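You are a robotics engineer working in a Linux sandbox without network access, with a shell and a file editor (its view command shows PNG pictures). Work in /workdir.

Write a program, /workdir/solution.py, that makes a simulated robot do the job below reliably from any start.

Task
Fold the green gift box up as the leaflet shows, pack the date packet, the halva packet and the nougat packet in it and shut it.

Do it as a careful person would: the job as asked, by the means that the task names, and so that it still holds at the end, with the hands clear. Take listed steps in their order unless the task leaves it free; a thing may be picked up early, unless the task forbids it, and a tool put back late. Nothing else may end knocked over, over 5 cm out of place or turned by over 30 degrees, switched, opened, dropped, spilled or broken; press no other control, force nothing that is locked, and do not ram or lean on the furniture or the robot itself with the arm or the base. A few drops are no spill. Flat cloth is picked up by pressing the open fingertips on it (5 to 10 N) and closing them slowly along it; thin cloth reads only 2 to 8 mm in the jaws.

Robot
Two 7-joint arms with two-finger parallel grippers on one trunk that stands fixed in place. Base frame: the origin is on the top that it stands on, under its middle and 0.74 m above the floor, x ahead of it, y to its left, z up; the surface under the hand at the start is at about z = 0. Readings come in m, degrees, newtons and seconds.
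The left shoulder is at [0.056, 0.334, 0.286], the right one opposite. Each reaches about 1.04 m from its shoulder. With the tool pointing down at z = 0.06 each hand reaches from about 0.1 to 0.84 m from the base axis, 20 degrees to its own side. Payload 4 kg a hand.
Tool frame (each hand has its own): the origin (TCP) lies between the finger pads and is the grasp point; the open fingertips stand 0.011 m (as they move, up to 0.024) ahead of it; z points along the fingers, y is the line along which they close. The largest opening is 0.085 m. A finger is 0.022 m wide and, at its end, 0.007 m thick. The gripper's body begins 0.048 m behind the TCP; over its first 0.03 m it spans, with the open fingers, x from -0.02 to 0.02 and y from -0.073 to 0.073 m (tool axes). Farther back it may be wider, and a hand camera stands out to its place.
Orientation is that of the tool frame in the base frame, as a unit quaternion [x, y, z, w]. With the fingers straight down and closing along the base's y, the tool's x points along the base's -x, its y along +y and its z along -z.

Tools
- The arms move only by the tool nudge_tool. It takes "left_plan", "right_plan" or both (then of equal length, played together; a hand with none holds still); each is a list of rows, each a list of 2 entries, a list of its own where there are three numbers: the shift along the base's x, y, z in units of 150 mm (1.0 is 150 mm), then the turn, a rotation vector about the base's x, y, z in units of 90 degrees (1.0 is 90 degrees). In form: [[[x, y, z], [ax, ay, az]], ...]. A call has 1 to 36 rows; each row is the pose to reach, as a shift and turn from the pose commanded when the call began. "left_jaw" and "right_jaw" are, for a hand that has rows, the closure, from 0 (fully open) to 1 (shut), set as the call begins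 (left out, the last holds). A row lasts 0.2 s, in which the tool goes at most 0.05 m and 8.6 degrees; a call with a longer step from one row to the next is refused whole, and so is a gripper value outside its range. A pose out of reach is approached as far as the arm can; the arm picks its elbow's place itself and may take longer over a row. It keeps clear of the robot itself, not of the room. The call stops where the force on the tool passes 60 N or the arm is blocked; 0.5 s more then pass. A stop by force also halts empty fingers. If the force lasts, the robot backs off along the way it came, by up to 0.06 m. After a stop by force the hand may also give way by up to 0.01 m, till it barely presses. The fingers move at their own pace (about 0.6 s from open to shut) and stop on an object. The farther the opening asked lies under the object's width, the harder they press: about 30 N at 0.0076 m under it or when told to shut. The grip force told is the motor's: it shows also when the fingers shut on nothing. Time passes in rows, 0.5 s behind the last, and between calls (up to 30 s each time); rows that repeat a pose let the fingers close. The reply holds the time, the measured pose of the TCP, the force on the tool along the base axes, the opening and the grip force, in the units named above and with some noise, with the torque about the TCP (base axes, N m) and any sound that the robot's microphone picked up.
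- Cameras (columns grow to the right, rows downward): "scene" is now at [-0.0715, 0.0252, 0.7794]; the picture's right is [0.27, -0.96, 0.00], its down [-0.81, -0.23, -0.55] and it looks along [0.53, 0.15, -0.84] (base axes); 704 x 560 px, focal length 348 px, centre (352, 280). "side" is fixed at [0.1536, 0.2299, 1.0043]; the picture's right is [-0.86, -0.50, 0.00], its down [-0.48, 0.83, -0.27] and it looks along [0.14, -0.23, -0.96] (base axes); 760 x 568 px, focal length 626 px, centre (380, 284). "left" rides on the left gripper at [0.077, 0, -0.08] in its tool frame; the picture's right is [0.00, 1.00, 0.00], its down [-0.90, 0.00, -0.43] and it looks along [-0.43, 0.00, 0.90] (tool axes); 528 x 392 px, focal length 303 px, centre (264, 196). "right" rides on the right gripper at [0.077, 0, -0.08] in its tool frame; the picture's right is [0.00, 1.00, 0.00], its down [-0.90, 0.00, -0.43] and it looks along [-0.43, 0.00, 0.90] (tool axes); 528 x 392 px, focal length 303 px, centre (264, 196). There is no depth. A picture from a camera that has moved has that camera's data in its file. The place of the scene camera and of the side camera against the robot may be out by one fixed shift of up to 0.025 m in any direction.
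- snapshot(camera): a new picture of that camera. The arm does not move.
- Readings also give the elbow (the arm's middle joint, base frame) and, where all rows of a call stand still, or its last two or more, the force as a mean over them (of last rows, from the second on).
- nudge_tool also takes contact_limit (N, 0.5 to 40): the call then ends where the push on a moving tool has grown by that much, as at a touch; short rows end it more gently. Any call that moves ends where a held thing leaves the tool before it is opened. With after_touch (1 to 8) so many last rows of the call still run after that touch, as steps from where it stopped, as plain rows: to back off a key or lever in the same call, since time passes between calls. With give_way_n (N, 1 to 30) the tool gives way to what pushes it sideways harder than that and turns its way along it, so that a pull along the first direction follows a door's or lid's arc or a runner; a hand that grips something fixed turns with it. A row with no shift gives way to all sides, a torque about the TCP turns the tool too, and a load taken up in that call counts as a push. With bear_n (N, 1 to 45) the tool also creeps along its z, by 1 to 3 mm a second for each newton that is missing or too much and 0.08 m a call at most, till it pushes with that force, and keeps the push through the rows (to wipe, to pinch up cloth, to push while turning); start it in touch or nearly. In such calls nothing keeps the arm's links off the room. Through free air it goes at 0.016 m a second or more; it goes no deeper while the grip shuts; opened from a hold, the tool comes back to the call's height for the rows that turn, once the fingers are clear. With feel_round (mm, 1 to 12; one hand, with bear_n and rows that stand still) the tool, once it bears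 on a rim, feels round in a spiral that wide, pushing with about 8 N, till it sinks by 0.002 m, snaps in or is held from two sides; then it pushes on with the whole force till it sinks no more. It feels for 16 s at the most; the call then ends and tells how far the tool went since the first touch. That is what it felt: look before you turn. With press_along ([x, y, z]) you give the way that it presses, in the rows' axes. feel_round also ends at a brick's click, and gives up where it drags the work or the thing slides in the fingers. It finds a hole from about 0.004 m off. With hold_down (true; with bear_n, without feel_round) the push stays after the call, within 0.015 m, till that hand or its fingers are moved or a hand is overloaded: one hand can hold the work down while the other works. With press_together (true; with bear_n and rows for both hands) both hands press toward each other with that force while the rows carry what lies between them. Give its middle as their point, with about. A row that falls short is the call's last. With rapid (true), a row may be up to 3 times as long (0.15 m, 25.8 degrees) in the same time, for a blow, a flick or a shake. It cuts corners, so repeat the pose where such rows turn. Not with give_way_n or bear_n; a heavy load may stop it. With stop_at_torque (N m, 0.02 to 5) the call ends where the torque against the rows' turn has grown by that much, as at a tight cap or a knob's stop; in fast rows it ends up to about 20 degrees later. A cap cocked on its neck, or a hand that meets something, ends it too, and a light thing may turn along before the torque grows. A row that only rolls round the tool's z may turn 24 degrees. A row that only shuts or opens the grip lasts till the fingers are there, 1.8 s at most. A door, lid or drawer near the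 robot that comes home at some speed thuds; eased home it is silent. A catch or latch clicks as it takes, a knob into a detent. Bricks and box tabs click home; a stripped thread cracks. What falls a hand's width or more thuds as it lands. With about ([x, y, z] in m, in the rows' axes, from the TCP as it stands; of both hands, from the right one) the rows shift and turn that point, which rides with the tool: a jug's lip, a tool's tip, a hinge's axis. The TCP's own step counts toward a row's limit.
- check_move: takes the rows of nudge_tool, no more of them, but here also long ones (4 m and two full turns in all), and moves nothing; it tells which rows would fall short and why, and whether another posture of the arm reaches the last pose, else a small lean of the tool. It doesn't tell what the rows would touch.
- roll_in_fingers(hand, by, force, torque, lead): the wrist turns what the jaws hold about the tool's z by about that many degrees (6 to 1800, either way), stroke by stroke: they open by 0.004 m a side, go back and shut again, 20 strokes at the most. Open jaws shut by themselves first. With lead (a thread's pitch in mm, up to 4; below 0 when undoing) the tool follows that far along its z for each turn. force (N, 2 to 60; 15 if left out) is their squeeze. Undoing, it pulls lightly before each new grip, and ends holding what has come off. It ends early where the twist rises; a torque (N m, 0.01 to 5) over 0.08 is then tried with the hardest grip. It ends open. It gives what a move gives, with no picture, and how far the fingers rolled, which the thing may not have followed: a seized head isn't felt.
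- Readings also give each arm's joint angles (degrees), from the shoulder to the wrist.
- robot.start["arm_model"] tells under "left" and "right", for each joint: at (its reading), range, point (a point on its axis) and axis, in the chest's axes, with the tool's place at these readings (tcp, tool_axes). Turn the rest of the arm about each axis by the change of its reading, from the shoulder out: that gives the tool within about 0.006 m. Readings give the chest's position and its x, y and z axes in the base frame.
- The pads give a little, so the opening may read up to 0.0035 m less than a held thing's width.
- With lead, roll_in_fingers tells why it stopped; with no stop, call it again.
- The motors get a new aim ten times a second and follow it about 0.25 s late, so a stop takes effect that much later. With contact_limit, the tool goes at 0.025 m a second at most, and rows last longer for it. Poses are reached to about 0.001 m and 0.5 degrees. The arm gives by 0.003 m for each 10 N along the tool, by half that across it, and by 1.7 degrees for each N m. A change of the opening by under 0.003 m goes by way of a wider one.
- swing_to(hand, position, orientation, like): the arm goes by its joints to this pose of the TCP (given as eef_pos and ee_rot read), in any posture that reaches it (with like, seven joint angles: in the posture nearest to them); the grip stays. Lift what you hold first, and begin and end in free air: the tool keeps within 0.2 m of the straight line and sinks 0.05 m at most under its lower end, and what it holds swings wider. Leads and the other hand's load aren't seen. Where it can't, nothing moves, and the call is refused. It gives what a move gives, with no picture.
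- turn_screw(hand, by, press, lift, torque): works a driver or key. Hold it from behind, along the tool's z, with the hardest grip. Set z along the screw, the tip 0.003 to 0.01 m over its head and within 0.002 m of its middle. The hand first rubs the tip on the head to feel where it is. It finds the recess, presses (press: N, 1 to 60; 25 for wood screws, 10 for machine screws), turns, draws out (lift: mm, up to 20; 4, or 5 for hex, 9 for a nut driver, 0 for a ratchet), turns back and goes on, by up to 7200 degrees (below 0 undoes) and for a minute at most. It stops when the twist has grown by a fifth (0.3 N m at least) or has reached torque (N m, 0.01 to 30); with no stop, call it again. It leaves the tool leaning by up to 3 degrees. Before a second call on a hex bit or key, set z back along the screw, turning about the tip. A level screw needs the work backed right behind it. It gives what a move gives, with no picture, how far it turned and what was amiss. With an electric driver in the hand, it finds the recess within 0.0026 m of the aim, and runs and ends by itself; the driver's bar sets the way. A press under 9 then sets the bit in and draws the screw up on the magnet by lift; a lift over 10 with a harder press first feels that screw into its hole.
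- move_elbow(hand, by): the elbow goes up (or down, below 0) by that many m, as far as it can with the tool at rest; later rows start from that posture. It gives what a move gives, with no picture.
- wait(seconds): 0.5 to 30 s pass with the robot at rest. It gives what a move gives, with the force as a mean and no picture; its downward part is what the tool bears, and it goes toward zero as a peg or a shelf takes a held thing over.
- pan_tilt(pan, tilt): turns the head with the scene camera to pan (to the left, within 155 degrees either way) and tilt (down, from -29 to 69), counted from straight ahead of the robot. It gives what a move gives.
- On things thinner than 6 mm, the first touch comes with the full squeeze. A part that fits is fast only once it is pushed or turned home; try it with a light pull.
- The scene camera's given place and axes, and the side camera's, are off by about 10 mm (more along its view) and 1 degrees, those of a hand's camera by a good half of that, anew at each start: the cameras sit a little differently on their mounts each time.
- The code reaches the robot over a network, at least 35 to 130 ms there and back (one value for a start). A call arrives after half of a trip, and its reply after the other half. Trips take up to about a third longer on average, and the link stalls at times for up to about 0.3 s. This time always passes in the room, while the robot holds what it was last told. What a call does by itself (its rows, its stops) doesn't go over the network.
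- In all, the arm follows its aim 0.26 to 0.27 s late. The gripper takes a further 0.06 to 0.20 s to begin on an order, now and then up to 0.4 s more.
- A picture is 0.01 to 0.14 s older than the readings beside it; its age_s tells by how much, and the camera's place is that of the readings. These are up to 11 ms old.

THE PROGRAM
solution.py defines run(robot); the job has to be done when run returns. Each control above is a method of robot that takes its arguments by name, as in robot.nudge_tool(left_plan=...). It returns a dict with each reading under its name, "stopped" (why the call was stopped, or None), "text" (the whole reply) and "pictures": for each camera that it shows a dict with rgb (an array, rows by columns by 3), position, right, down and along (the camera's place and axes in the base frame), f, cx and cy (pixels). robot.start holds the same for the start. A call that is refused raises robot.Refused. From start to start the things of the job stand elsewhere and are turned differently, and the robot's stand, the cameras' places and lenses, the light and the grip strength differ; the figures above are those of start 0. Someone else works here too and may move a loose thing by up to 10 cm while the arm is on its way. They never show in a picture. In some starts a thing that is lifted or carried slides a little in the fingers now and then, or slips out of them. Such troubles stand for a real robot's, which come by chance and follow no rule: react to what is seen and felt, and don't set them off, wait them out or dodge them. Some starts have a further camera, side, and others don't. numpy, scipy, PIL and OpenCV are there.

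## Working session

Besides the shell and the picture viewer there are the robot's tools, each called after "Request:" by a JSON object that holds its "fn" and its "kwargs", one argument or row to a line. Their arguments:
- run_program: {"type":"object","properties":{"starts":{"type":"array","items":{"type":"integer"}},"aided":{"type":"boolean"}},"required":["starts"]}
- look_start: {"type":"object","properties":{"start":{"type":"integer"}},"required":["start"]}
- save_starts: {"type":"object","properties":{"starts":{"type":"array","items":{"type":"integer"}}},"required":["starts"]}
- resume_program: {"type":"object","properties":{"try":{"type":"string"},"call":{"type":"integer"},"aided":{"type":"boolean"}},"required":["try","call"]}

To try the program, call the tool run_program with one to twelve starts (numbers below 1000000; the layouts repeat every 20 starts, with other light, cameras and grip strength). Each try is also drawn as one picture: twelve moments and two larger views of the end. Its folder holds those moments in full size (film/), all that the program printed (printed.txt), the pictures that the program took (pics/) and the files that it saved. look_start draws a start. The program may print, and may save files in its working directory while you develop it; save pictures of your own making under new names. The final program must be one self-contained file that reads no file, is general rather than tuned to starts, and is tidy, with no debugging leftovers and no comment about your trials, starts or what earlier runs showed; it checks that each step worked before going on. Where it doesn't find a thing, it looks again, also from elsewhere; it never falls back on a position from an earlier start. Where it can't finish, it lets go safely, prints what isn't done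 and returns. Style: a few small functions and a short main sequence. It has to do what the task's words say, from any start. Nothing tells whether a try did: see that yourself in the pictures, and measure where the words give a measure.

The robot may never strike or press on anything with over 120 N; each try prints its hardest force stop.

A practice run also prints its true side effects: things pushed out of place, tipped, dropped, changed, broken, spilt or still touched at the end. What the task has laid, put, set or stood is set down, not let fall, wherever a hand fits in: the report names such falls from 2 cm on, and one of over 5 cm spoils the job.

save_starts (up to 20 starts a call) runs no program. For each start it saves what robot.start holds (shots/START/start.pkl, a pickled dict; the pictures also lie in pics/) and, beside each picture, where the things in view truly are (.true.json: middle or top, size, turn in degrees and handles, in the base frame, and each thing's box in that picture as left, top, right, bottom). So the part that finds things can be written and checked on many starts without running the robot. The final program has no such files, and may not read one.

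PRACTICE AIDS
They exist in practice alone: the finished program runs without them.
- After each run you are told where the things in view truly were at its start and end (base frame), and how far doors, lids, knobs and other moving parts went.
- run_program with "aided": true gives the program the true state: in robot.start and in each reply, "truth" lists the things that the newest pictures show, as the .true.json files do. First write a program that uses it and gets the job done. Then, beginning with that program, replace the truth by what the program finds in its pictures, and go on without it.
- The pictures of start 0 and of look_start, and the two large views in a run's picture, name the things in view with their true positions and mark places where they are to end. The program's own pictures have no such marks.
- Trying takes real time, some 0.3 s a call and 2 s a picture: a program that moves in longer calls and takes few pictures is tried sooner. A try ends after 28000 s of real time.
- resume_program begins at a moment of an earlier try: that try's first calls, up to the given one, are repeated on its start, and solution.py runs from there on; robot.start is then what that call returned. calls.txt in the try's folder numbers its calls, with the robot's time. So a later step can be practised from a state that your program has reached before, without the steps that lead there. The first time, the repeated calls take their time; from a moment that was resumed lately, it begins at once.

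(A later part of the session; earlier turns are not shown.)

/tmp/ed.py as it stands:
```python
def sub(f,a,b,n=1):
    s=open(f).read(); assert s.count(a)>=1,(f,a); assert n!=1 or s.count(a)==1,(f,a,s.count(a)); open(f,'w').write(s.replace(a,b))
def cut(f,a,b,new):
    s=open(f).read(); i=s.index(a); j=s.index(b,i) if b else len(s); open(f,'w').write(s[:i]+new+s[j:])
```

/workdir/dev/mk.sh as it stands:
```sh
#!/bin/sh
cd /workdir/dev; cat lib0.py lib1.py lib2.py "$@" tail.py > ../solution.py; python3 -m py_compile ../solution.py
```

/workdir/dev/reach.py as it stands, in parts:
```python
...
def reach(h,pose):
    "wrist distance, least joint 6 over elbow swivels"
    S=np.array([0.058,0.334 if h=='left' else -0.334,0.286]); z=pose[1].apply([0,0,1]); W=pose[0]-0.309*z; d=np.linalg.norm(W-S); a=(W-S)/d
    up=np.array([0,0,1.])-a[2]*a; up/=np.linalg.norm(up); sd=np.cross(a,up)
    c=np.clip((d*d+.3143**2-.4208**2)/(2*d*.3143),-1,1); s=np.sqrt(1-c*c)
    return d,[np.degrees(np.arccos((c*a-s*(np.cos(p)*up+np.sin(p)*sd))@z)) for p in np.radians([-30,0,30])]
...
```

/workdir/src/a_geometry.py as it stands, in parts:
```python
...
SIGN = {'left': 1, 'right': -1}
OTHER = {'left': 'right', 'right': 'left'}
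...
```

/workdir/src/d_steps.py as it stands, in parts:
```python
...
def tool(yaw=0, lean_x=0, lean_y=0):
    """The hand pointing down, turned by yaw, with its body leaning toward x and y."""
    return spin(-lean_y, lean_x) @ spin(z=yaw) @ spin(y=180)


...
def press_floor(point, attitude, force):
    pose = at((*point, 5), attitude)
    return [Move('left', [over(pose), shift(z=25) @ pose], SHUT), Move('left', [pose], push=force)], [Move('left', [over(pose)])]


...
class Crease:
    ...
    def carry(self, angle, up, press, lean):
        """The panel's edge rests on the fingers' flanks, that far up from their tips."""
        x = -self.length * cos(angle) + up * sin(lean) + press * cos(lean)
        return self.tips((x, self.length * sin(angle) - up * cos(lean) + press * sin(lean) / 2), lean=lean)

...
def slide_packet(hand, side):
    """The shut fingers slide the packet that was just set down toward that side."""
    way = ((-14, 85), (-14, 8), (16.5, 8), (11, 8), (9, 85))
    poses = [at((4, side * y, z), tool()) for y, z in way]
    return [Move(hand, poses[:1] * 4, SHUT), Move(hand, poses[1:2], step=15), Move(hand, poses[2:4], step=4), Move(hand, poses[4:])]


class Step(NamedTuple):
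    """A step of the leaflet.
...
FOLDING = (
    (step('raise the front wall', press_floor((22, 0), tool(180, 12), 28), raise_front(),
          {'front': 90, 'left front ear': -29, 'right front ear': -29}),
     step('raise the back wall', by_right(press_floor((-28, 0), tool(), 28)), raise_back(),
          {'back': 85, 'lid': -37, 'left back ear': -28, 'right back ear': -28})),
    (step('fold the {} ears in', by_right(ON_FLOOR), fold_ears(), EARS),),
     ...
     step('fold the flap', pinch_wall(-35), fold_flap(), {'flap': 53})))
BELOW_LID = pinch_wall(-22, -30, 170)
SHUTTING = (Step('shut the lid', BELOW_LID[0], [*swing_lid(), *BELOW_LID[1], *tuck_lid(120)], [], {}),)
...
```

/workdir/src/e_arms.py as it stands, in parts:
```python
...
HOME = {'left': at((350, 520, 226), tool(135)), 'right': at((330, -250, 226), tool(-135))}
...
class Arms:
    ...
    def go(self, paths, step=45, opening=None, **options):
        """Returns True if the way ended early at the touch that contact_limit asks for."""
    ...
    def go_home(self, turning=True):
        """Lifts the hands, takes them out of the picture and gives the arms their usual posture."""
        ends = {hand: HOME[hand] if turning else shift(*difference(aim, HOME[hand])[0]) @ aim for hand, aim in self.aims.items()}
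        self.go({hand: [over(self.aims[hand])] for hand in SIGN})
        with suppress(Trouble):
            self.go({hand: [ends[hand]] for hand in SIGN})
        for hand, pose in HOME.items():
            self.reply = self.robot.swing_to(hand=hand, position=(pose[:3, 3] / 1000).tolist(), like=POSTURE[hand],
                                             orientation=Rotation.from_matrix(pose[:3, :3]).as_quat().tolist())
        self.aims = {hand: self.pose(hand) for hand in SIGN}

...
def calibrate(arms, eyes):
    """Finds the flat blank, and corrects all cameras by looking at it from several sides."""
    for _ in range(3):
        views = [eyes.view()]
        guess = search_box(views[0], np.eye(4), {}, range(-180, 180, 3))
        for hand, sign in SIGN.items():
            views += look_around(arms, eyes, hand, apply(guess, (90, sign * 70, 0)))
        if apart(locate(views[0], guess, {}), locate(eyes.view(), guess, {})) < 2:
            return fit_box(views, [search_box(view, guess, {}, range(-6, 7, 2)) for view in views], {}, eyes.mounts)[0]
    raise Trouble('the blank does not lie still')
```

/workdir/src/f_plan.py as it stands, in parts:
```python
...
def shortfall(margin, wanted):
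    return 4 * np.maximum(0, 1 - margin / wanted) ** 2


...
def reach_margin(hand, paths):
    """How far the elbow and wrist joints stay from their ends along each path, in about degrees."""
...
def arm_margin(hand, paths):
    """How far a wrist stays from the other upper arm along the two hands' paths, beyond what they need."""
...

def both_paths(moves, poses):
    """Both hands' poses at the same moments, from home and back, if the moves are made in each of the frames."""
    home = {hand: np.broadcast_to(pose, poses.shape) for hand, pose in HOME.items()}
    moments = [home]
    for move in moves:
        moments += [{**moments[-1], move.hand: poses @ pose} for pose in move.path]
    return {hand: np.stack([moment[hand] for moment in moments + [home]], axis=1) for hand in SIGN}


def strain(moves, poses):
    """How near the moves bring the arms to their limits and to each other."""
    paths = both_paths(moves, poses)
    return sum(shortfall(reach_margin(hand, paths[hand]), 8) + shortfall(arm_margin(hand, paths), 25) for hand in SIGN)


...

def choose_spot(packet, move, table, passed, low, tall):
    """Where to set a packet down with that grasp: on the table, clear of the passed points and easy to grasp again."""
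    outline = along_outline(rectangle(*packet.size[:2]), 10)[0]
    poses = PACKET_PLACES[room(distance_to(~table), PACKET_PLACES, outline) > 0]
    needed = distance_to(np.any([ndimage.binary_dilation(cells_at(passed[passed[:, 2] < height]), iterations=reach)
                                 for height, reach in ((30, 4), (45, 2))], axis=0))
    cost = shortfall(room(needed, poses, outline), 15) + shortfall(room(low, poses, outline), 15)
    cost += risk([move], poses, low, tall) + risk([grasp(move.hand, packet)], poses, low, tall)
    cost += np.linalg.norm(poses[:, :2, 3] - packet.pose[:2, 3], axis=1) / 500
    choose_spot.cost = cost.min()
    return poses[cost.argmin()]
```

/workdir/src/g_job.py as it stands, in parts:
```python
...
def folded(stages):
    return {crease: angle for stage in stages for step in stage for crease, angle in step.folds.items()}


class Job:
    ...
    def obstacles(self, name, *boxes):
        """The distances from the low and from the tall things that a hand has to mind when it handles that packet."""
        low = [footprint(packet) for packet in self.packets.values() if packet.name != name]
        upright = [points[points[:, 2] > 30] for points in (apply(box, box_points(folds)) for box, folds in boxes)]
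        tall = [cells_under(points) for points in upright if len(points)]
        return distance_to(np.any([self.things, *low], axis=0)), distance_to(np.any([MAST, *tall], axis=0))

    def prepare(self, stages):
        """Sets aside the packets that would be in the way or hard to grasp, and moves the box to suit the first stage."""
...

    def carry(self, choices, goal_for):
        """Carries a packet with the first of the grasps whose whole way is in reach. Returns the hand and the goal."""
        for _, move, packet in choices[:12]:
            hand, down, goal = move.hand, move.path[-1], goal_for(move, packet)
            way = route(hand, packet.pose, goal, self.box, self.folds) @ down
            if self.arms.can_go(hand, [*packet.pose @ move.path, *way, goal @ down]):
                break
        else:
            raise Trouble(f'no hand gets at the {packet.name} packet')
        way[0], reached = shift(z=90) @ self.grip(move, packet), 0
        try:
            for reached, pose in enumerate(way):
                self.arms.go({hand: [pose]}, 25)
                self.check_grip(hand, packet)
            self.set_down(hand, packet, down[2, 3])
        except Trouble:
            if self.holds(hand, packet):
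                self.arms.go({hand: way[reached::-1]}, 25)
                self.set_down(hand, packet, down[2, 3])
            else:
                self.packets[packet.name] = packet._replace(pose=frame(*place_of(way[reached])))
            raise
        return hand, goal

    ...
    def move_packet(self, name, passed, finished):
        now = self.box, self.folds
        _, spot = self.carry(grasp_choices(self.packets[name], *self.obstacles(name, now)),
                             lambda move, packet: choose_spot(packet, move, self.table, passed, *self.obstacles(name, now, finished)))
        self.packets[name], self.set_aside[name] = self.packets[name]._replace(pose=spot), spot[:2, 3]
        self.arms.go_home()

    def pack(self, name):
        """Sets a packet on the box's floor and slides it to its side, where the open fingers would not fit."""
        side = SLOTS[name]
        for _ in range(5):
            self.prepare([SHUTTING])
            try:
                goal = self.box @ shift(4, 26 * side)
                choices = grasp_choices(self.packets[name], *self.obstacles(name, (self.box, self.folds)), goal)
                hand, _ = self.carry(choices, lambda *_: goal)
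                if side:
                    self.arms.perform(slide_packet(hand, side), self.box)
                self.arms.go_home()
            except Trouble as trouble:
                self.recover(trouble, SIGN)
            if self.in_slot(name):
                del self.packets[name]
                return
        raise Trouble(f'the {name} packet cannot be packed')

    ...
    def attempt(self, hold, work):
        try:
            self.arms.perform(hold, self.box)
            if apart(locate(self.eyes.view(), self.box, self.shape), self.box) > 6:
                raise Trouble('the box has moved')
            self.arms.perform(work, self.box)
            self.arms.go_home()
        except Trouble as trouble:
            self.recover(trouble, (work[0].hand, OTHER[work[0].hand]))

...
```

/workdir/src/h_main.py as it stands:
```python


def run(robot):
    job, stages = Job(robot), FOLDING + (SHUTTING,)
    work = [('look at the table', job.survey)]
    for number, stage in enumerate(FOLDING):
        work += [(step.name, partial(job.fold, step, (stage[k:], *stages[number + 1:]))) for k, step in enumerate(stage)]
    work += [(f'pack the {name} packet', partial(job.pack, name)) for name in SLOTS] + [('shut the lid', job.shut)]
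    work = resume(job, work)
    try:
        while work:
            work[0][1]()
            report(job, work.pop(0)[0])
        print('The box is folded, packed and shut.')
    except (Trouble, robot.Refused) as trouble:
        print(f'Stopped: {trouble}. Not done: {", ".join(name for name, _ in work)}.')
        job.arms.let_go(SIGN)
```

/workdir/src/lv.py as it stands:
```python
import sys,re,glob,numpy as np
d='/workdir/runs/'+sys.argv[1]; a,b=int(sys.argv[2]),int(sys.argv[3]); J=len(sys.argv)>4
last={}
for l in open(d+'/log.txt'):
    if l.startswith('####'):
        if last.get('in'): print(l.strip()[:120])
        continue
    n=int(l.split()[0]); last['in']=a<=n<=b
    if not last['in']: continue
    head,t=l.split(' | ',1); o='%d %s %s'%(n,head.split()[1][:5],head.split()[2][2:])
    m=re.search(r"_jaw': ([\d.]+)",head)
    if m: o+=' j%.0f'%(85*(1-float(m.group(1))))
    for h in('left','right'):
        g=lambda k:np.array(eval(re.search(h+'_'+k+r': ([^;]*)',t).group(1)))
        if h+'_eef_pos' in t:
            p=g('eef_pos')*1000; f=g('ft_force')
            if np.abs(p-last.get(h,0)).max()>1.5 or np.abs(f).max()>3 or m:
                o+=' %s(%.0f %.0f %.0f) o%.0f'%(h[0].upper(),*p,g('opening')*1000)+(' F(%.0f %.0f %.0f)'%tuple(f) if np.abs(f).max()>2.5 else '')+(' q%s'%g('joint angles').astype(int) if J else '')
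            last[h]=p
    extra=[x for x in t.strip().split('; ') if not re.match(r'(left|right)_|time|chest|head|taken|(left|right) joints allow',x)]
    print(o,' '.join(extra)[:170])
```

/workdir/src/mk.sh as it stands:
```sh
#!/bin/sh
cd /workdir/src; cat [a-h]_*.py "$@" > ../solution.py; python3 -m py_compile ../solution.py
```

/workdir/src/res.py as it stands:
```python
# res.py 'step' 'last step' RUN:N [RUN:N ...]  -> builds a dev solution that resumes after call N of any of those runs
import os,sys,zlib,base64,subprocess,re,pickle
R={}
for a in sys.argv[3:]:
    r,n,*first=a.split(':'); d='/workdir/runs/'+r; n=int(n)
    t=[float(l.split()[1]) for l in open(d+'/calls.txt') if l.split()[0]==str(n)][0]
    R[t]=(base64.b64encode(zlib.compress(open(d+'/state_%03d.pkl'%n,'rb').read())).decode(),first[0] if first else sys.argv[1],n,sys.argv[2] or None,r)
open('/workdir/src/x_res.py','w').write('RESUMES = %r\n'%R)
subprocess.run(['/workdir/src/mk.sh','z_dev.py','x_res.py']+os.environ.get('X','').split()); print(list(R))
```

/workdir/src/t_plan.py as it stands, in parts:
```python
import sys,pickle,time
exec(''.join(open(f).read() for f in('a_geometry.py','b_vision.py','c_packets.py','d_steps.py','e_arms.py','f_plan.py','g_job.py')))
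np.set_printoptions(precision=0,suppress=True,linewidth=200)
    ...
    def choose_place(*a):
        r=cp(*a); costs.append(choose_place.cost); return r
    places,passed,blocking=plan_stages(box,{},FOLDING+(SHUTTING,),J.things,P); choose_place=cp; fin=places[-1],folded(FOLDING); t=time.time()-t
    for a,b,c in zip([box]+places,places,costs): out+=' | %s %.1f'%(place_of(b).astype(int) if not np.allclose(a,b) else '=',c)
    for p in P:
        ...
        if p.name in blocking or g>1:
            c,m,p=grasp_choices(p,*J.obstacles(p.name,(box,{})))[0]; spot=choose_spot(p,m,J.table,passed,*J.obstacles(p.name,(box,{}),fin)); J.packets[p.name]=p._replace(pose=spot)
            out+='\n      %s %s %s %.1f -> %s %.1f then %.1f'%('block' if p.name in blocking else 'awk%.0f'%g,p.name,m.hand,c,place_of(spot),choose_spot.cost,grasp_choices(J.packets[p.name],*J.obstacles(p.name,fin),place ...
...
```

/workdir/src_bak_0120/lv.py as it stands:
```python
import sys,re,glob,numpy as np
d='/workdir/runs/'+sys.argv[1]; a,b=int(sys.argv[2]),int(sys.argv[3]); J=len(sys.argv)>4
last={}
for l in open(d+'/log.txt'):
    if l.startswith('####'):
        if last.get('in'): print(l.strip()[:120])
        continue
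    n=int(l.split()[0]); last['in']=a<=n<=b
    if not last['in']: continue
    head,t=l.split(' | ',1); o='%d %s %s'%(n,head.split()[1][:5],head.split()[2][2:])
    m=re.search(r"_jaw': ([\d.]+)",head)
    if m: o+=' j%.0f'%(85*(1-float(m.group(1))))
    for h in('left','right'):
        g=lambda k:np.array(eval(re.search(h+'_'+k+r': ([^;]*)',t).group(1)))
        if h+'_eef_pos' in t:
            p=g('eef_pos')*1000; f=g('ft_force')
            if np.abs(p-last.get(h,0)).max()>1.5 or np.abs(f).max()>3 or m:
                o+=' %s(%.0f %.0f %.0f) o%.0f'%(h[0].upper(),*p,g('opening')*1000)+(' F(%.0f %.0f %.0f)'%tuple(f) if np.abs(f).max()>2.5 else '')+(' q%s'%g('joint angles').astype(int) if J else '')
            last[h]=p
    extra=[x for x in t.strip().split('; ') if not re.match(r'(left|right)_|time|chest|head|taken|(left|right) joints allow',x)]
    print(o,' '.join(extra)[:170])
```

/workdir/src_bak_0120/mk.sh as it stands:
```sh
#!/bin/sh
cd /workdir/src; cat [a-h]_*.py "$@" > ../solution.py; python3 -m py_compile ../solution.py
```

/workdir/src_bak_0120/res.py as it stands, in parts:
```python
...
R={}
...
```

```bash
cd /workdir/src; cat > /tmp/e1.py <<'EOF'
exec(open('/tmp/ed.py').read())
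sub('f_plan.py','''def both_paths(moves, poses):''','''def home_margin(hand, paths):
    """How far a hand stays from the other one's home along each path, beyond what they need."""
    return np.linalg.norm(paths[..., :2, 3] - HOME[OTHER[hand]][:2, 3], axis=-1).min(axis=1) - 170


def both_paths(moves, poses):''')
sub('f_plan.py','''    return sum(shortfall(reach_margin(hand, paths[hand]), 8) + shortfall(arm_margin(hand, paths), 25) for hand in SIGN)''',
'''    return sum(shortfall(reach_margin(hand, paths[hand]), 8) + shortfall(arm_margin(hand, paths), 25) +
               shortfall(home_margin(hand, paths[hand]), 40) for hand in SIGN)''')
sub('f_plan.py','''def choose_spot(packet, move, table, passed, low, tall):
    """Where to set a packet down with that grasp: on the table, clear of the passed points and easy to grasp again."""''',
'''def choose_spots(packet, move, table, passed, low, tall):
    """Where to set a packet down with that grasp, best first: on the table, clear of the passed points and easy to grasp again."""''')
sub('f_plan.py','''    choose_spot.cost = cost.min()
    return poses[cost.argmin()]''','''    for _ in range(3):
        spot = poses[cost.argmin()]
        choose_spots.cost = cost.min()
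        yield spot
        cost += 5 * (np.linalg.norm(poses[:, :2, 3] - spot[:2, 3], axis=1) < 70)''')
sub('g_job.py','''    def carry(self, choices, goal_for):
        """Carries a packet with the first of the grasps whose whole way is in reach. Returns the hand and the goal."""
        for _, move, packet in choices[:12]:
            hand, down, goal = move.hand, move.path[-1], goal_for(move, packet)
''','''    def carry(self, choices, goals_for):
        """Carries a packet with the first grasp and goal whose whole way is in reach. Returns the hand and the goal."""
        for move, packet, goal in ((move, packet, goal) for _, move, packet in choices[:12] for goal in goals_for(move, packet)):
            hand, down = move.hand, move.path[-1]
''')
sub('g_job.py','''                self.arms.go({hand: way[reached::-1]}, 25)
''','''                with suppress(Trouble):
                    self.arms.go({hand: way[reached::-1]}, 25)
''')
sub('g_job.py','choose_spot(packet','choose_spots(packet')
sub('g_job.py','lambda *_: goal)','lambda *_: [goal])')
sub('g_job.py','self.box) > 6:','self.box) > 9:')
sub('z_dev.py','choose_spot.cost','choose_spots.cost')
sub('t_plan.py','spot=choose_spot(p,m,J.table,passed,*J.obstacles(p.name,(box,{}),fin))','spot=next(choose_spots(p,m,J.table,passed,*J.obstacles(p.name,(box,{}),fin)))')
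sub('t_plan.py','choose_spot.cost','choose_spots.cost')
sub('d_steps.py',"press_floor((22, 0), tool(180, 12), 28)","press_floor((22, 0), tool(180, 12), 25)")
EOF
python3 /tmp/e1.py; (python3 t_plan.py 0 2 4 6 8 10 12 14 16 18 > /tmp/p0.txt &  python3 t_plan.py 1 3 5 7 9 11 13 15 17 19 > /tmp/p1.txt; wait); cat /tmp/p0.txt /tmp/p1.txt
```

```text
 0 [296. 107.  -3.] | [285 100   0] 1.1 | [375  60 -18] 1.4 | [315 100   0] 1.4 | [345  80  -9] 1.2 | = 0.0 | = 0.0 | [405  20 -36] 1.5
      awk11 halva right -0.1 -> [  90.  180. -150.] 1.1 then 0.1 11s
 2 [288.  86.  -1.] | = 0.2 | [360  80 -27] 1.4 | [300 140   0] 1.9 | [345 100  -9] 1.3 | = 0.0 | = 0.1 | [240  40  18] 1.6 12s
 4 [302.  65.  26.] | [285 120   0] 1.4 | [360  80 -27] 1.5 | [390 140 -18] 1.3 | [390 100 -18] 1.2 | [345  80  -9] 1.2 | = 0.0 | [405  20 -36] 1.5
      awk65 halva right -0.1 -> [ 130.  -80. -180.] 0.7 then -0.0
      awk30 nougat right 2.6 -> [ 90. 140. -90.] 0.2 then 0.1 11s
 6 [326. 113.   2.] | [285 120   0] 1.2 | [375  60 -18] 1.5 | [330 100   0] 1.3 | [330  60  -9] 1.2 | = 0.0 | = 0.0 | [405  20 -36] 1.5
      awk46 halva right -0.1 -> [ 170. -100.  -90.] 0.8 then -0.0
      awk38 nougat left 2.2 -> [  90. -100.   30.] 0.3 then 0.2 11s
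 8 [302. 120. -17.] | [255 120   0] 1.3 | [345 120 -36] 1.6 | [285 160   0] 1.5 | [300 100 -18] 1.3 | = 0.2 | = 0.0 | [240  40  18] 1.5 11s
10 [250. 214. -20.] | [255 160  18] 1.6 | [360 100 -27] 1.8 | [300 200  -9] 1.5 | [300 160 -18] 1.2 | [300 160  -9] 1.1 | [300 140 -18] 1.1 | [255  40  18] 2.1
      awk16 halva right -0.1 -> [ 130. -100.  -90.] 4.5 then 0.2
      awk22 nougat right 3.1 -> [ 90. 100. -60.] 11.6 then 0.1 11s
12 [315. 125.   1.] | [285 120   0] 1.1 | [360  60 -27] 1.5 | [360 100  -9] 1.3 | = 0.0 | = 0.8 | [360 100 -18] 1.1 | [420  40 -36] 1.4
      awk37 halva right -0.1 -> [ 150.  -80. -180.] 0.8 then -0.0
      awk8 nougat right 0.7 -> [ 90. 140. -90.] 0.3 then 0.1 11s
14 [325. 358. -26.] | [300 240  36] 4.3 | [390 260 -18] 2.9 | [300 300   9] 1.6 | [315 280   0] 1.1 | [315 280   9] 1.1 | [315 160  -9] 4.8 | [405 200 -36] 3.3
      block halva right -0.0 -> [170.  60. -60.] 0.6 then 0.2 10s
16 [297. 141.  -9.] | [285 120   0] 1.1 | [360  80 -27] 1.5 | [330 100  -9] 1.3 | = 0.2 | = 0.0 | = 0.0 | [240  40  18] 1.5 11s
18 [262. 147.  28.] | [285 140  27] 1.1 | [375 120 -27] 1.7 | [315 160  -9] 1.5 | [300 160 -18] 1.1 | [300 160  -9] 1.1 | [300 140 -18] 1.1 | [240  40  18] 1.6
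      awk2 halva right -0.1 -> [490.   0. -90.] 0.0 then 0.1
      awk3 nougat right 3.1 -> [ 170. -100.  -60.] 0.6 then -0.0 11s
 1 [323.  88. -15.] | [285 100   0] 1.2 | [360  80 -27] 1.4 | [345 100  -9] 1.2 | = 0.0 | = 0.0 | = 0.1 | [420  40 -36] 1.5
      awk13 halva right -0.1 -> [  90.  180. -150.] 1.1 then 0.1 11s
 3 [285. 133.   8.] | [285 120   0] 1.1 | [360  80 -27] 1.5 | [315 140  -9] 2.2 | [315 100 -18] 1.2 | [300  80 -18] 1.1 | = 0.0 | [240  40  18] 1.5
      awk2 date left 1.0 -> [510. 320. 120.] 0.1 then 0.0 11s
 5 [334.  67.   9.] | [300 120   9] 1.3 | [405  80   0] 1.5 | [390 100   0] 1.1 | = 0.0 | = 0.0 | [345  80  -9] 1.2 | [405  20 -36] 1.5
      awk2 halva right -0.1 -> [ 90. 100. -90.] 1.0 then 0.1 11s
 7 [347. 102.  32.] | [300 120  18] 1.7 | [390 100 -18] 1.6 | [360 160  -9] 1.3 | [360 140  -9] 1.1 | [360 140   0] 1.1 | [315 140 -18] 1.3 | [420  40 -36] 1.6
      awk64 halva right -0.1 -> [190. -80. -60.] 0.7 then -0.1 11s
 9 [291. 194.  18.] | [270 160  18] 3.6 | [330 140 -36] 3.7 | [330 200  -9] 1.4 | = 0.0 | [330 200   0] 1.1 | [300 100   0] 1.4 | [240  40  18] 1.5
      block halva right 0.0 -> [130. -80. 120.] 0.3 then 0.2
      block nougat right 1.4 -> [ 90. 100. -90.] 2.1 then 0.1 9s
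11 [312.  48.   3.] | [300 100   9] 1.2 | [360  60 -27] 1.5 | [300 140   9] 2.1 | [300 100 -18] 1.4 | = 0.2 | = 1.0 | [240  40  18] 1.5 11s
13 [352. 124.  33.] | [270 200  18] 2.1 | [375 180 -27] 1.7 | [330 220  -9] 1.3 | [330 200  -9] 1.1 | [330 200   0] 1.1 | [300 160 -18] 1.3 | [405  60 -36] 2.9
      awk58 halva right 0.2 -> [190. -40. -60.] 0.7 then -0.0
      awk10 nougat right 0.9 -> [ 90.  80. -90.] 0.1 then 0.0 11s
15 [278. 127.  27.] | [255 140   9] 1.2 | [360  60 -27] 1.7 | [330 100  -9] 1.3 | = 0.2 | = 0.0 | = 0.0 | [240  40  18] 1.5 11s
17 [266. 274. -24.] | [270 160  27] 2.2 | [360 220 -27] 3.4 | [360 240 -18] 1.1 | [360 200 -18] 1.2 | [345 180   0] 1.2 | [315 120  -9] 1.3 | [240  40  18] 2.7
      block date left -0.2 -> [ 110. -100.   60.] 1.3 then 0.1
      block nougat right 1.5 -> [ 90. 100. 120.] 1.8 then 0.1 10s
19 [325.  76. -11.] | [285 100   0] 1.2 | [360  80 -27] 1.4 | [360 100  -9] 1.2 | = 0.0 | = 0.8 | [345  80  -9] 1.1 | [405  20 -36] 1.5
      awk8 halva right -0.1 -> [  90.  180. -150.] 1.1 then 0.1 11s
```

```bash
cd /workdir/src; ls ../runs/063_start56/state_* ../runs/063_start42/state_* | tr '\n' ' '; python3 res.py 'shut the lid' 'shut the lid' 063_start56:387
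```

```text
../runs/063_start42/state_027.pkl ../runs/063_start42/state_066.pkl ../runs/063_start42/state_092.pkl ../runs/063_start42/state_123.pkl ../runs/063_start42/state_160.pkl ../runs/063_start42/state_190.pkl ../runs/063_start42/state_250.pkl ../runs/063_start42/state_276.pkl ../runs/063_start42/state_303.pkl ../runs/063_start42/state_322.pkl ../runs/063_start42/state_359.pkl ../runs/063_start42/state_385.pkl ../runs/063_start42/state_407.pkl ../runs/063_start56/state_027.pkl ../runs/063_start56/state_058.pkl ../runs/063_start56/state_084.pkl ../runs/063_start56/state_115.pkl ../runs/063_start56/state_152.pkl ../runs/063_start56/state_183.pkl ../runs/063_start56/state_224.pkl ../runs/063_start56/state_250.pkl ../runs/063_start56/state_277.pkl ../runs/063_start56/state_296.pkl ../runs/063_start56/state_323.pkl ../runs/063_start56/state_349.pkl ../runs/063_start56/state_387.pkl [901.8]
```

Request:
{"fn": "resume_program", "kwargs": {
  "try": "063_start56",
  "call": 387,
  "aided": true
}}

```text
start 56: the program ran to its end; ended at 977 s after 39 calls; force stops 1, the hardest at 60 N; side effects: none; picture: runs/064_start56/film.png
truly, at the start (base frame, m): green gift box middle [0.297, 0.141, 0.002], turned -99.0 degrees; date packet middle [0.477, 0.322, 0.011], turned 157.0 degrees; green gift box inside top [0.301, 0.14, 0.003], turned -99.0 degrees; halva packet middle [0.465, -0.127, 0.01], turned 126.0 degrees; nougat packet middle [0.137, -0.078, 0.01], turned 40.0 degrees; green gift box left back ear middle [0.401, 0.247, 0.002], turned to 0.0 degrees (shut 90.0, open 0.0); green gift box left lid wing middle [0.487, 0.221, 0.002], turned to 0.0 degrees (shut 90.0, open 0.0); green gift box left inner wall middle [0.326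, 0.33, 0.002], turned to 0.0 degrees (shut 90.0, open 0.0); green gift box left wall top middle [0.322, 0.299, 0.002], turned to 0.0 degrees (shut 90.0, open 0.0); green gift box left outer wall middle [0.317, 0.267, 0.002], turned to -0.0 degrees (shut 90.0, open 0.0); green gift box back wall middle [0.384, 0.127, 0.002], turned to -0.0 degrees (shut 90.0, open 0.0); green gift box lid middle [0.47, 0.114, 0.002], turned to -0.0 degrees (shut 90.0, open 0.0); green gift box left front ear middle [0.23, 0.273, 0.002], turned to -0.0 degrees (shut 90.0, open 0.0); green gift box right back ear middle [0.364, 0.008, 0.002], turned to 0.0 degrees (shut 90.0, open 0.0); green gift box right inner wall middle [0.268, -0.049, 0.002], turned to 0.0 degrees (shut 90.0, open 0.0); green gift box right wall top middle [0.273, -0.017, 0.002], turned to 0.0 degrees (shut 90.0, open 0.0)
truly, at the end (base frame, m): green gift box middle [0.426, 0.035, 0.002], turned -126.0 degrees; date packet middle [0.459, 0.067, 0.014], turned 144.0 degrees; green gift box inside top [0.429, 0.033, 0.003], turned -126.0 degrees; halva packet middle [0.407, -0.002, 0.013], turned 143.0 degrees; nougat packet middle [0.435, 0.031, 0.013], turned -37.0 degrees; tea glass middle [0.42, -0.28, 0.038], turned 0.0 degrees; wooden handle bar middle [0.335, -0.2, 0.007], turned 0.0 degrees; tea glass middle [0.422, -0.36, 0.038], turned 0.0 degrees; tea glass middle [0.5, -0.285, 0.038], turned 0.0 degrees; wooden tea carrier middle [0.29, -0.405, 0.065], turned -90.0 degrees; green gift box right wall top middle [0.37, -0.042, 0.06], turned to 88.2 degrees (shut 90.0, open 0.0); green gift box right back ear middle [0.398, -0.062, 0.031], turned to 89.5 degrees (shut 90.0, open 0.0); brass thumb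 nut middle [0.495, -0.205, 0.007], turned 0.0 degrees; tea glass middle [0.502, -0.365, 0.038], turned 0.0 degrees; tea glass middle [0.42, -0.44, 0.038], turned 0.0 degrees; green gift box right outer wall middle [0.368, -0.045, 0.031], turned to 89.5 degrees (shut 90.0, open 0.0)
truly, parts that move: green gift box left back ear turns from 90 (shut) to 0 (open) degrees: 0 at the start, -48.7 to 159.6 on the way, 89.5 at the end; green gift box left lid wing turns from 90 (shut) to 0 (open) degrees: 0 at the start, -0.5 to 156.5 on the way, 91.8 at the end; green gift box left inner wall turns from 90 (shut) to 0 (open) degrees: 0 at the start, 0 to 96.5 on the way, 89.1 at the end; green gift box left wall top turns from 90 (shut) to 0 (open) degrees: 0 at the start, 0 to 98.1 on the way, 90.1 at the end; green gift box left outer wall turns from 90 (shut) to 0 (open) degrees: -0 at the start, -0 to 90.4 on the way, 89.5 at the end; green gift box back wall turns from 90 (shut) to 0 (open) degrees: -0 at the start, -0 to 152 on the way, 86 at the end; green gift box lid turns from 90 (shut) to 0 (open) degrees: -0 at the start, -73.2 to 96.3 on the way, 96.3 at the end; green gift box left front ear turns from 90 (shut) to 0 (open) degrees: -0 at the start, -53.9 to 153.5 on the way, 89.5 at the end
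426 t977 shut the lid: (425 36 -36) e(1.0 -0.0 -0.3) bw=86 fw=90 l=96 lbe=90 lfe=90 liw=89 llw=92 low=90 lwt=90 rbe=90 rfe=90 riw=91 rlw=92 row=90 rwt=88 tf=83 (425 2285 5820 8718 12231 10674 20697 21553) c0 
The box is folded, packed and shut.
```

```bash
cd /workdir/src; python3 lv.py 064_start56 388 426
```

```text
388 snaps None 
389 nudge 894.1 j26 L(350 520 251) o49 R(246 105 54) o26 stops so far: 1, the hardest at 60 N
390 nudge 895.9 j0 L(350 520 251) o49 R(246 105 55) o3 stops so far: 1, the hardest at 60 N
391 nudge 900.3 R(354 50 55) o3 stops so far: 1, the hardest at 60 N
392 nudge 902.8 j26 L(350 520 251) o49 R(355 50 244) o26 stops so far: 1, the hardest at 60 N
393 nudge 903.6 stops so far: 1, the hardest at 60 N
394 nudge 905.8 R(328 -249 250) o26 stops so far: 1, the hardest at 60 N
395 swing 906.7 stops so far: 1, the hardest at 60 N
396 swing 908.4 R(330 -250 250) o26 stops so far: 1, the hardest at 60 N
397 snaps None 
#### tow (420 40 -36) off (3 0 0)
398 snaps None 
399 nudge 916.3 j30 L(414 161 245) o31 R(330 -250 250) o26 stops so far: 1, the hardest at 60 N
400 nudge 920.8 j30 L(450 135 53) o31 R(330 -250 250) o26 stops so far: 1, the hardest at 60 N
401 nudge 922.6 j2 L(451 135 53) o10 R(330 -250 250) o26 stops so far: 1, the hardest at 60 N
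402 nudge 923.5 L(451 135 53) o10 F(0 0 4) stops so far: 1, the hardest at 60 N
403 snaps None 
404 nudge 926.7 j37 L(450 135 53) o10 F(0 1 4) R(556 -101 179) o37 stops so far: 1, the hardest at 60 N
405 nudge 930.3 L(451 135 53) o10 F(1 0 4) R(402 12 156) o37 F(-1 2 5) stops so far: 1, the hardest at 60 N
406 nudge 931.4 j26 L(451 135 53) o26 R(402 12 156) o37 F(-1 2 4) stops so far: 1, the hardest at 60 N
407 nudge 933.7 L(516 299 245) o26 R(402 12 156) o37 F(-2 2 3) stops so far: 1, the hardest at 60 N
408 nudge 937.1 R(373 32 97) o37 stops so far: 1, the hardest at 60 N
409 nudge 938.3 j56 L(516 299 245) o26 R(367 37 95) o56 stops so far: 1, the hardest at 60 N
410 nudge 940.1 j76 L(516 299 245) o26 R(358 44 68) o76 stops so far: 1, the hardest at 60 N
411 wait 943.8 stops so far: 1, the hardest at 60 N
412 nudge 946.4 R(359 42 246) o76 stops so far: 1, the hardest at 60 N
413 nudge 947.3 stops so far: 1, the hardest at 60 N
414 nudge 952.3 L(351 520 250) o26 R(330 -250 250) o76 stops so far: 1, the hardest at 60 N
415 swing 958.6 stops so far: 1, the hardest at 60 N
416 swing 960.7 stops so far: 1, the hardest at 60 N
417 nudge 963.8 j85 L(350 520 250) o26 R(404 -107 269) o85 stops so far: 1, the hardest at 60 N
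418 snaps None 
419 nudge 966.9 j85 L(350 520 250) o26 R(404 -108 269) o85 stops so far: 1, the hardest at 60 N
420 snaps None 
421 nudge 970.1 j85 L(350 520 250) o26 R(403 -108 269) o85 stops so far: 1, the hardest at 60 N
422 snaps None 
423 nudge 971.1 stops so far: 1, the hardest at 60 N
424 nudge 974.4 R(330 -250 250) o85 stops so far: 1, the hardest at 60 N
425 swing 975.3 stops so far: 1, the hardest at 60 N
426 swing 976.7 stops so far: 1, the hardest at 60 N
#### 426 t977 shut the lid: (425 36 -36) e(1.0 -0.0 -0.3) bw=86 fw=90 l=96 lbe=90 lfe=90 liw=89 llw=92 low=90 lwt=90 rbe
#### end
```

View /workdir/runs/064_start56/film.png

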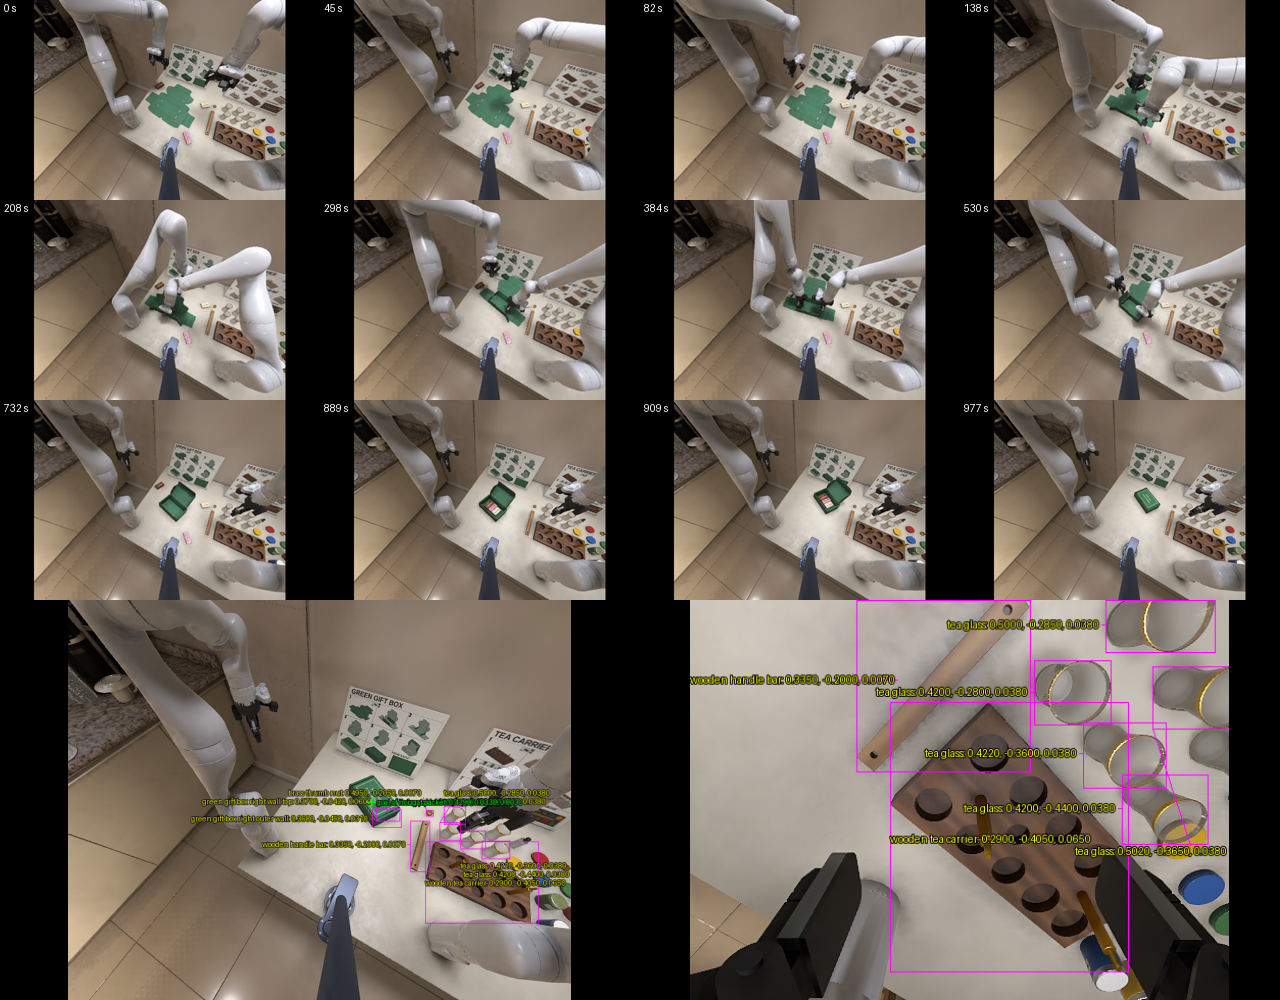

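```bash
cd /workdir/src; cat > /tmp/e1.py <<'EOF'
exec(open('/tmp/ed.py').read())
sub('d_steps.py','''BELOW_LID = ''','''PACKING = tuple(Step('pack', [], slide_packet(hand, sign), [], {}) for hand, sign in SIGN.items())
BELOW_LID = ''')
sub('g_job.py','''            self.prepare([SHUTTING])
            try:''','''            self.prepare([PACKING])
            try:''')
sub('h_main.py','FOLDING + (SHUTTING,)','FOLDING + (PACKING,)')
sub('t_plan.py','''FOLDING+(SHUTTING,),J.things,P); choose_place=cp; fin=places[-1],folded(FOLDING); t=time.time()-t
    for a,b,c in zip([box]+places,places,costs)''','''FOLDING+(PACKING,),J.things,P); fin=places[-1],folded(FOLDING); last=choose_place(*fin,SHUTTING,J.things,[])[0]; choose_place=cp; t=time.time()-t
    for a,b,c in zip([box]+places,places+[last],costs)''')
EOF
python3 /tmp/e1.py; (python3 t_plan.py 0 2 4 6 8 10 12 14 16 18 > /tmp/p0.txt &  python3 t_plan.py 1 3 5 7 9 11 13 15 17 19 > /tmp/p1.txt; wait); cat /tmp/p0.txt /tmp/p1.txt
```

```text
 0 [296. 107.  -3.] | [285 100   0] 1.1 | [375  60 -18] 1.4 | [315 100   0] 1.4 | [345  80  -9] 1.2 | = 0.0 | = 0.0 | = 0.0 | [405  20 -36] 1.5 10s
 2 [288.  86.  -1.] | = 0.2 | [360  80 -27] 1.4 | [300 140   0] 1.9 | [345 100  -9] 1.3 | = 0.0 | = 0.1 | = 0.0 | [240  40  18] 1.6 10s
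 4 [302.  65.  26.] | [285 120   0] 1.4 | [360  80 -27] 1.5 | [390 140 -18] 1.3 | [390 100 -18] 1.2 | [345  80  -9] 1.2 | = 0.0 | = 0.0 | [405  20 -36] 1.5
      awk30 nougat right 2.6 -> [ 90. 140. -90.] 0.2 then 0.1 10s
 6 [326. 113.   2.] | [285 120   0] 1.2 | [375  60 -18] 1.5 | [330 100   0] 1.3 | [330  60  -9] 1.2 | = 0.0 | = 0.0 | = 0.0 | [405  20 -36] 1.5
      awk38 nougat left 2.2 -> [130. -80.   0.] 0.2 then -0.1 10s
 8 [302. 120. -17.] | [255 120   0] 1.3 | [345 120 -36] 1.6 | [285 160   0] 1.5 | [300 100 -18] 1.3 | = 0.2 | = 0.0 | = 0.0 | [240  40  18] 1.5 10s
10 [250. 214. -20.] | [255 160  18] 1.6 | [360 100 -27] 1.8 | [300 200  -9] 1.5 | [300 160 -18] 1.2 | [300 160  -9] 1.1 | [300 140 -18] 1.1 | = 0.0 | [240  40  18] 1.6 11s
12 [315. 125.   1.] | [285 120   0] 1.1 | [360  60 -27] 1.5 | [360 100  -9] 1.3 | = 0.0 | = 0.8 | [360 100 -18] 1.1 | = 0.0 | [420  40 -36] 1.4
      awk8 nougat right 0.3 -> [110. -40. 150.] 0.0 then 0.1 10s
14 [325. 358. -26.] | [300 240  36] 4.3 | [390 260 -18] 2.9 | [300 300   9] 1.6 | [315 280   0] 1.1 | [315 280   9] 1.1 | [315 160  -9] 4.8 | = 0.0 | [405 200 -36] 3.3
      block halva right -0.0 -> [170.  60. -60.] 0.6 then 0.0 10s
16 [297. 141.  -9.] | [285 120   0] 1.1 | [360  80 -27] 1.5 | [330 100  -9] 1.3 | = 0.2 | = 0.0 | = 0.0 | = 0.0 | [240  40  18] 1.5 10s
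18 [262. 147.  28.] | [285 140  27] 1.1 | [375 120 -27] 1.7 | [315 160  -9] 1.5 | [300 160 -18] 1.1 | [300 160  -9] 1.1 | [300 140 -18] 1.1 | = 0.0 | [240  40  18] 1.6
      awk2 halva right -0.1 -> [470.   0. 120.] 0.5 then 0.3
      awk3 nougat right 3.1 -> [170. -80. -90.] 0.6 then -0.0 11s
 1 [323.  88. -15.] | [285 100   0] 1.2 | [360  80 -27] 1.4 | [345 100  -9] 1.2 | = 0.0 | = 0.0 | = 0.1 | = 0.0 | [420  40 -36] 1.5 10s
 3 [285. 133.   8.] | [285 120   0] 1.1 | [360  80 -27] 1.5 | [315 140  -9] 2.2 | [315 100 -18] 1.2 | [300  80 -18] 1.1 | = 0.0 | = 0.0 | [240  40  18] 1.5
      awk2 date left 1.0 -> [510. 320. 120.] 0.1 then 0.0
      awk14 halva right -0.1 -> [  90.  200. -150.] 0.9 then 0.1 11s
 5 [334.  67.   9.] | [300 120   9] 1.3 | [405  80   0] 1.5 | [390 100   0] 1.1 | = 0.0 | = 0.0 | [345  80  -9] 1.2 | = 0.0 | [405  20 -36] 1.5 10s
 7 [347. 102.  32.] | [300 120  18] 1.7 | [390 100 -18] 1.6 | [360 160  -9] 1.3 | [360 140  -9] 1.1 | [360 140   0] 1.1 | [315 140 -18] 1.3 | = 0.0 | [420  40 -36] 1.6 10s
 9 [291. 194.  18.] | [270 160  18] 3.6 | [330 140 -36] 3.7 | [330 200  -9] 1.4 | = 0.0 | [330 200   0] 1.1 | [300 100   0] 1.4 | = 0.0 | [240  40  18] 1.5
      block halva right 0.0 -> [130. -80. 120.] 0.3 then 0.2
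      block nougat right 1.4 -> [ 90. 100. -90.] 2.1 then 0.1 8s
11 [312.  48.   3.] | [300 100   9] 1.2 | [360  60 -27] 1.5 | [300 140   9] 2.1 | [300 100 -18] 1.4 | = 0.2 | = 1.0 | = 0.0 | [240  40  18] 1.5 11s
13 [352. 124.  33.] | [270 200  18] 2.1 | [375 180 -27] 1.7 | [330 220  -9] 1.3 | [330 200  -9] 1.1 | [330 200   0] 1.1 | [300 160 -18] 1.3 | = 0.0 | [240  40  18] 1.7
      awk10 nougat right 0.9 -> [ 90.  80. -90.] 0.1 then 0.1 11s
15 [278. 127.  27.] | [255 140   9] 1.2 | [360  60 -27] 1.7 | [330 100  -9] 1.3 | = 0.2 | = 0.0 | = 0.0 | = 0.0 | [240  40  18] 1.5 11s
17 [266. 274. -24.] | [270 160  27] 2.2 | [360 220 -27] 3.4 | [360 240 -18] 1.1 | [360 200 -18] 1.2 | [345 180   0] 1.2 | [315 120  -9] 1.3 | = 0.0 | [240  40  18] 1.5
      block date left -0.2 -> [ 110. -100.   60.] 1.3 then 0.2
      awk16 halva right -0.0 -> [ 90.  80. -90.] 2.5 then 0.1
      awk2 nougat right 1.5 -> [170. -20. -60.] 0.1 then -0.0 9s
19 [325.  76. -11.] | [285 100   0] 1.2 | [360  80 -27] 1.4 | [360 100  -9] 1.2 | = 0.0 | = 0.8 | [345  80  -9] 1.1 | = 0.0 | [405  20 -36] 1.5 10s
```

```bash
cd /workdir/src; ./mk.sh z_dev.py
```

```text
(no output)
```

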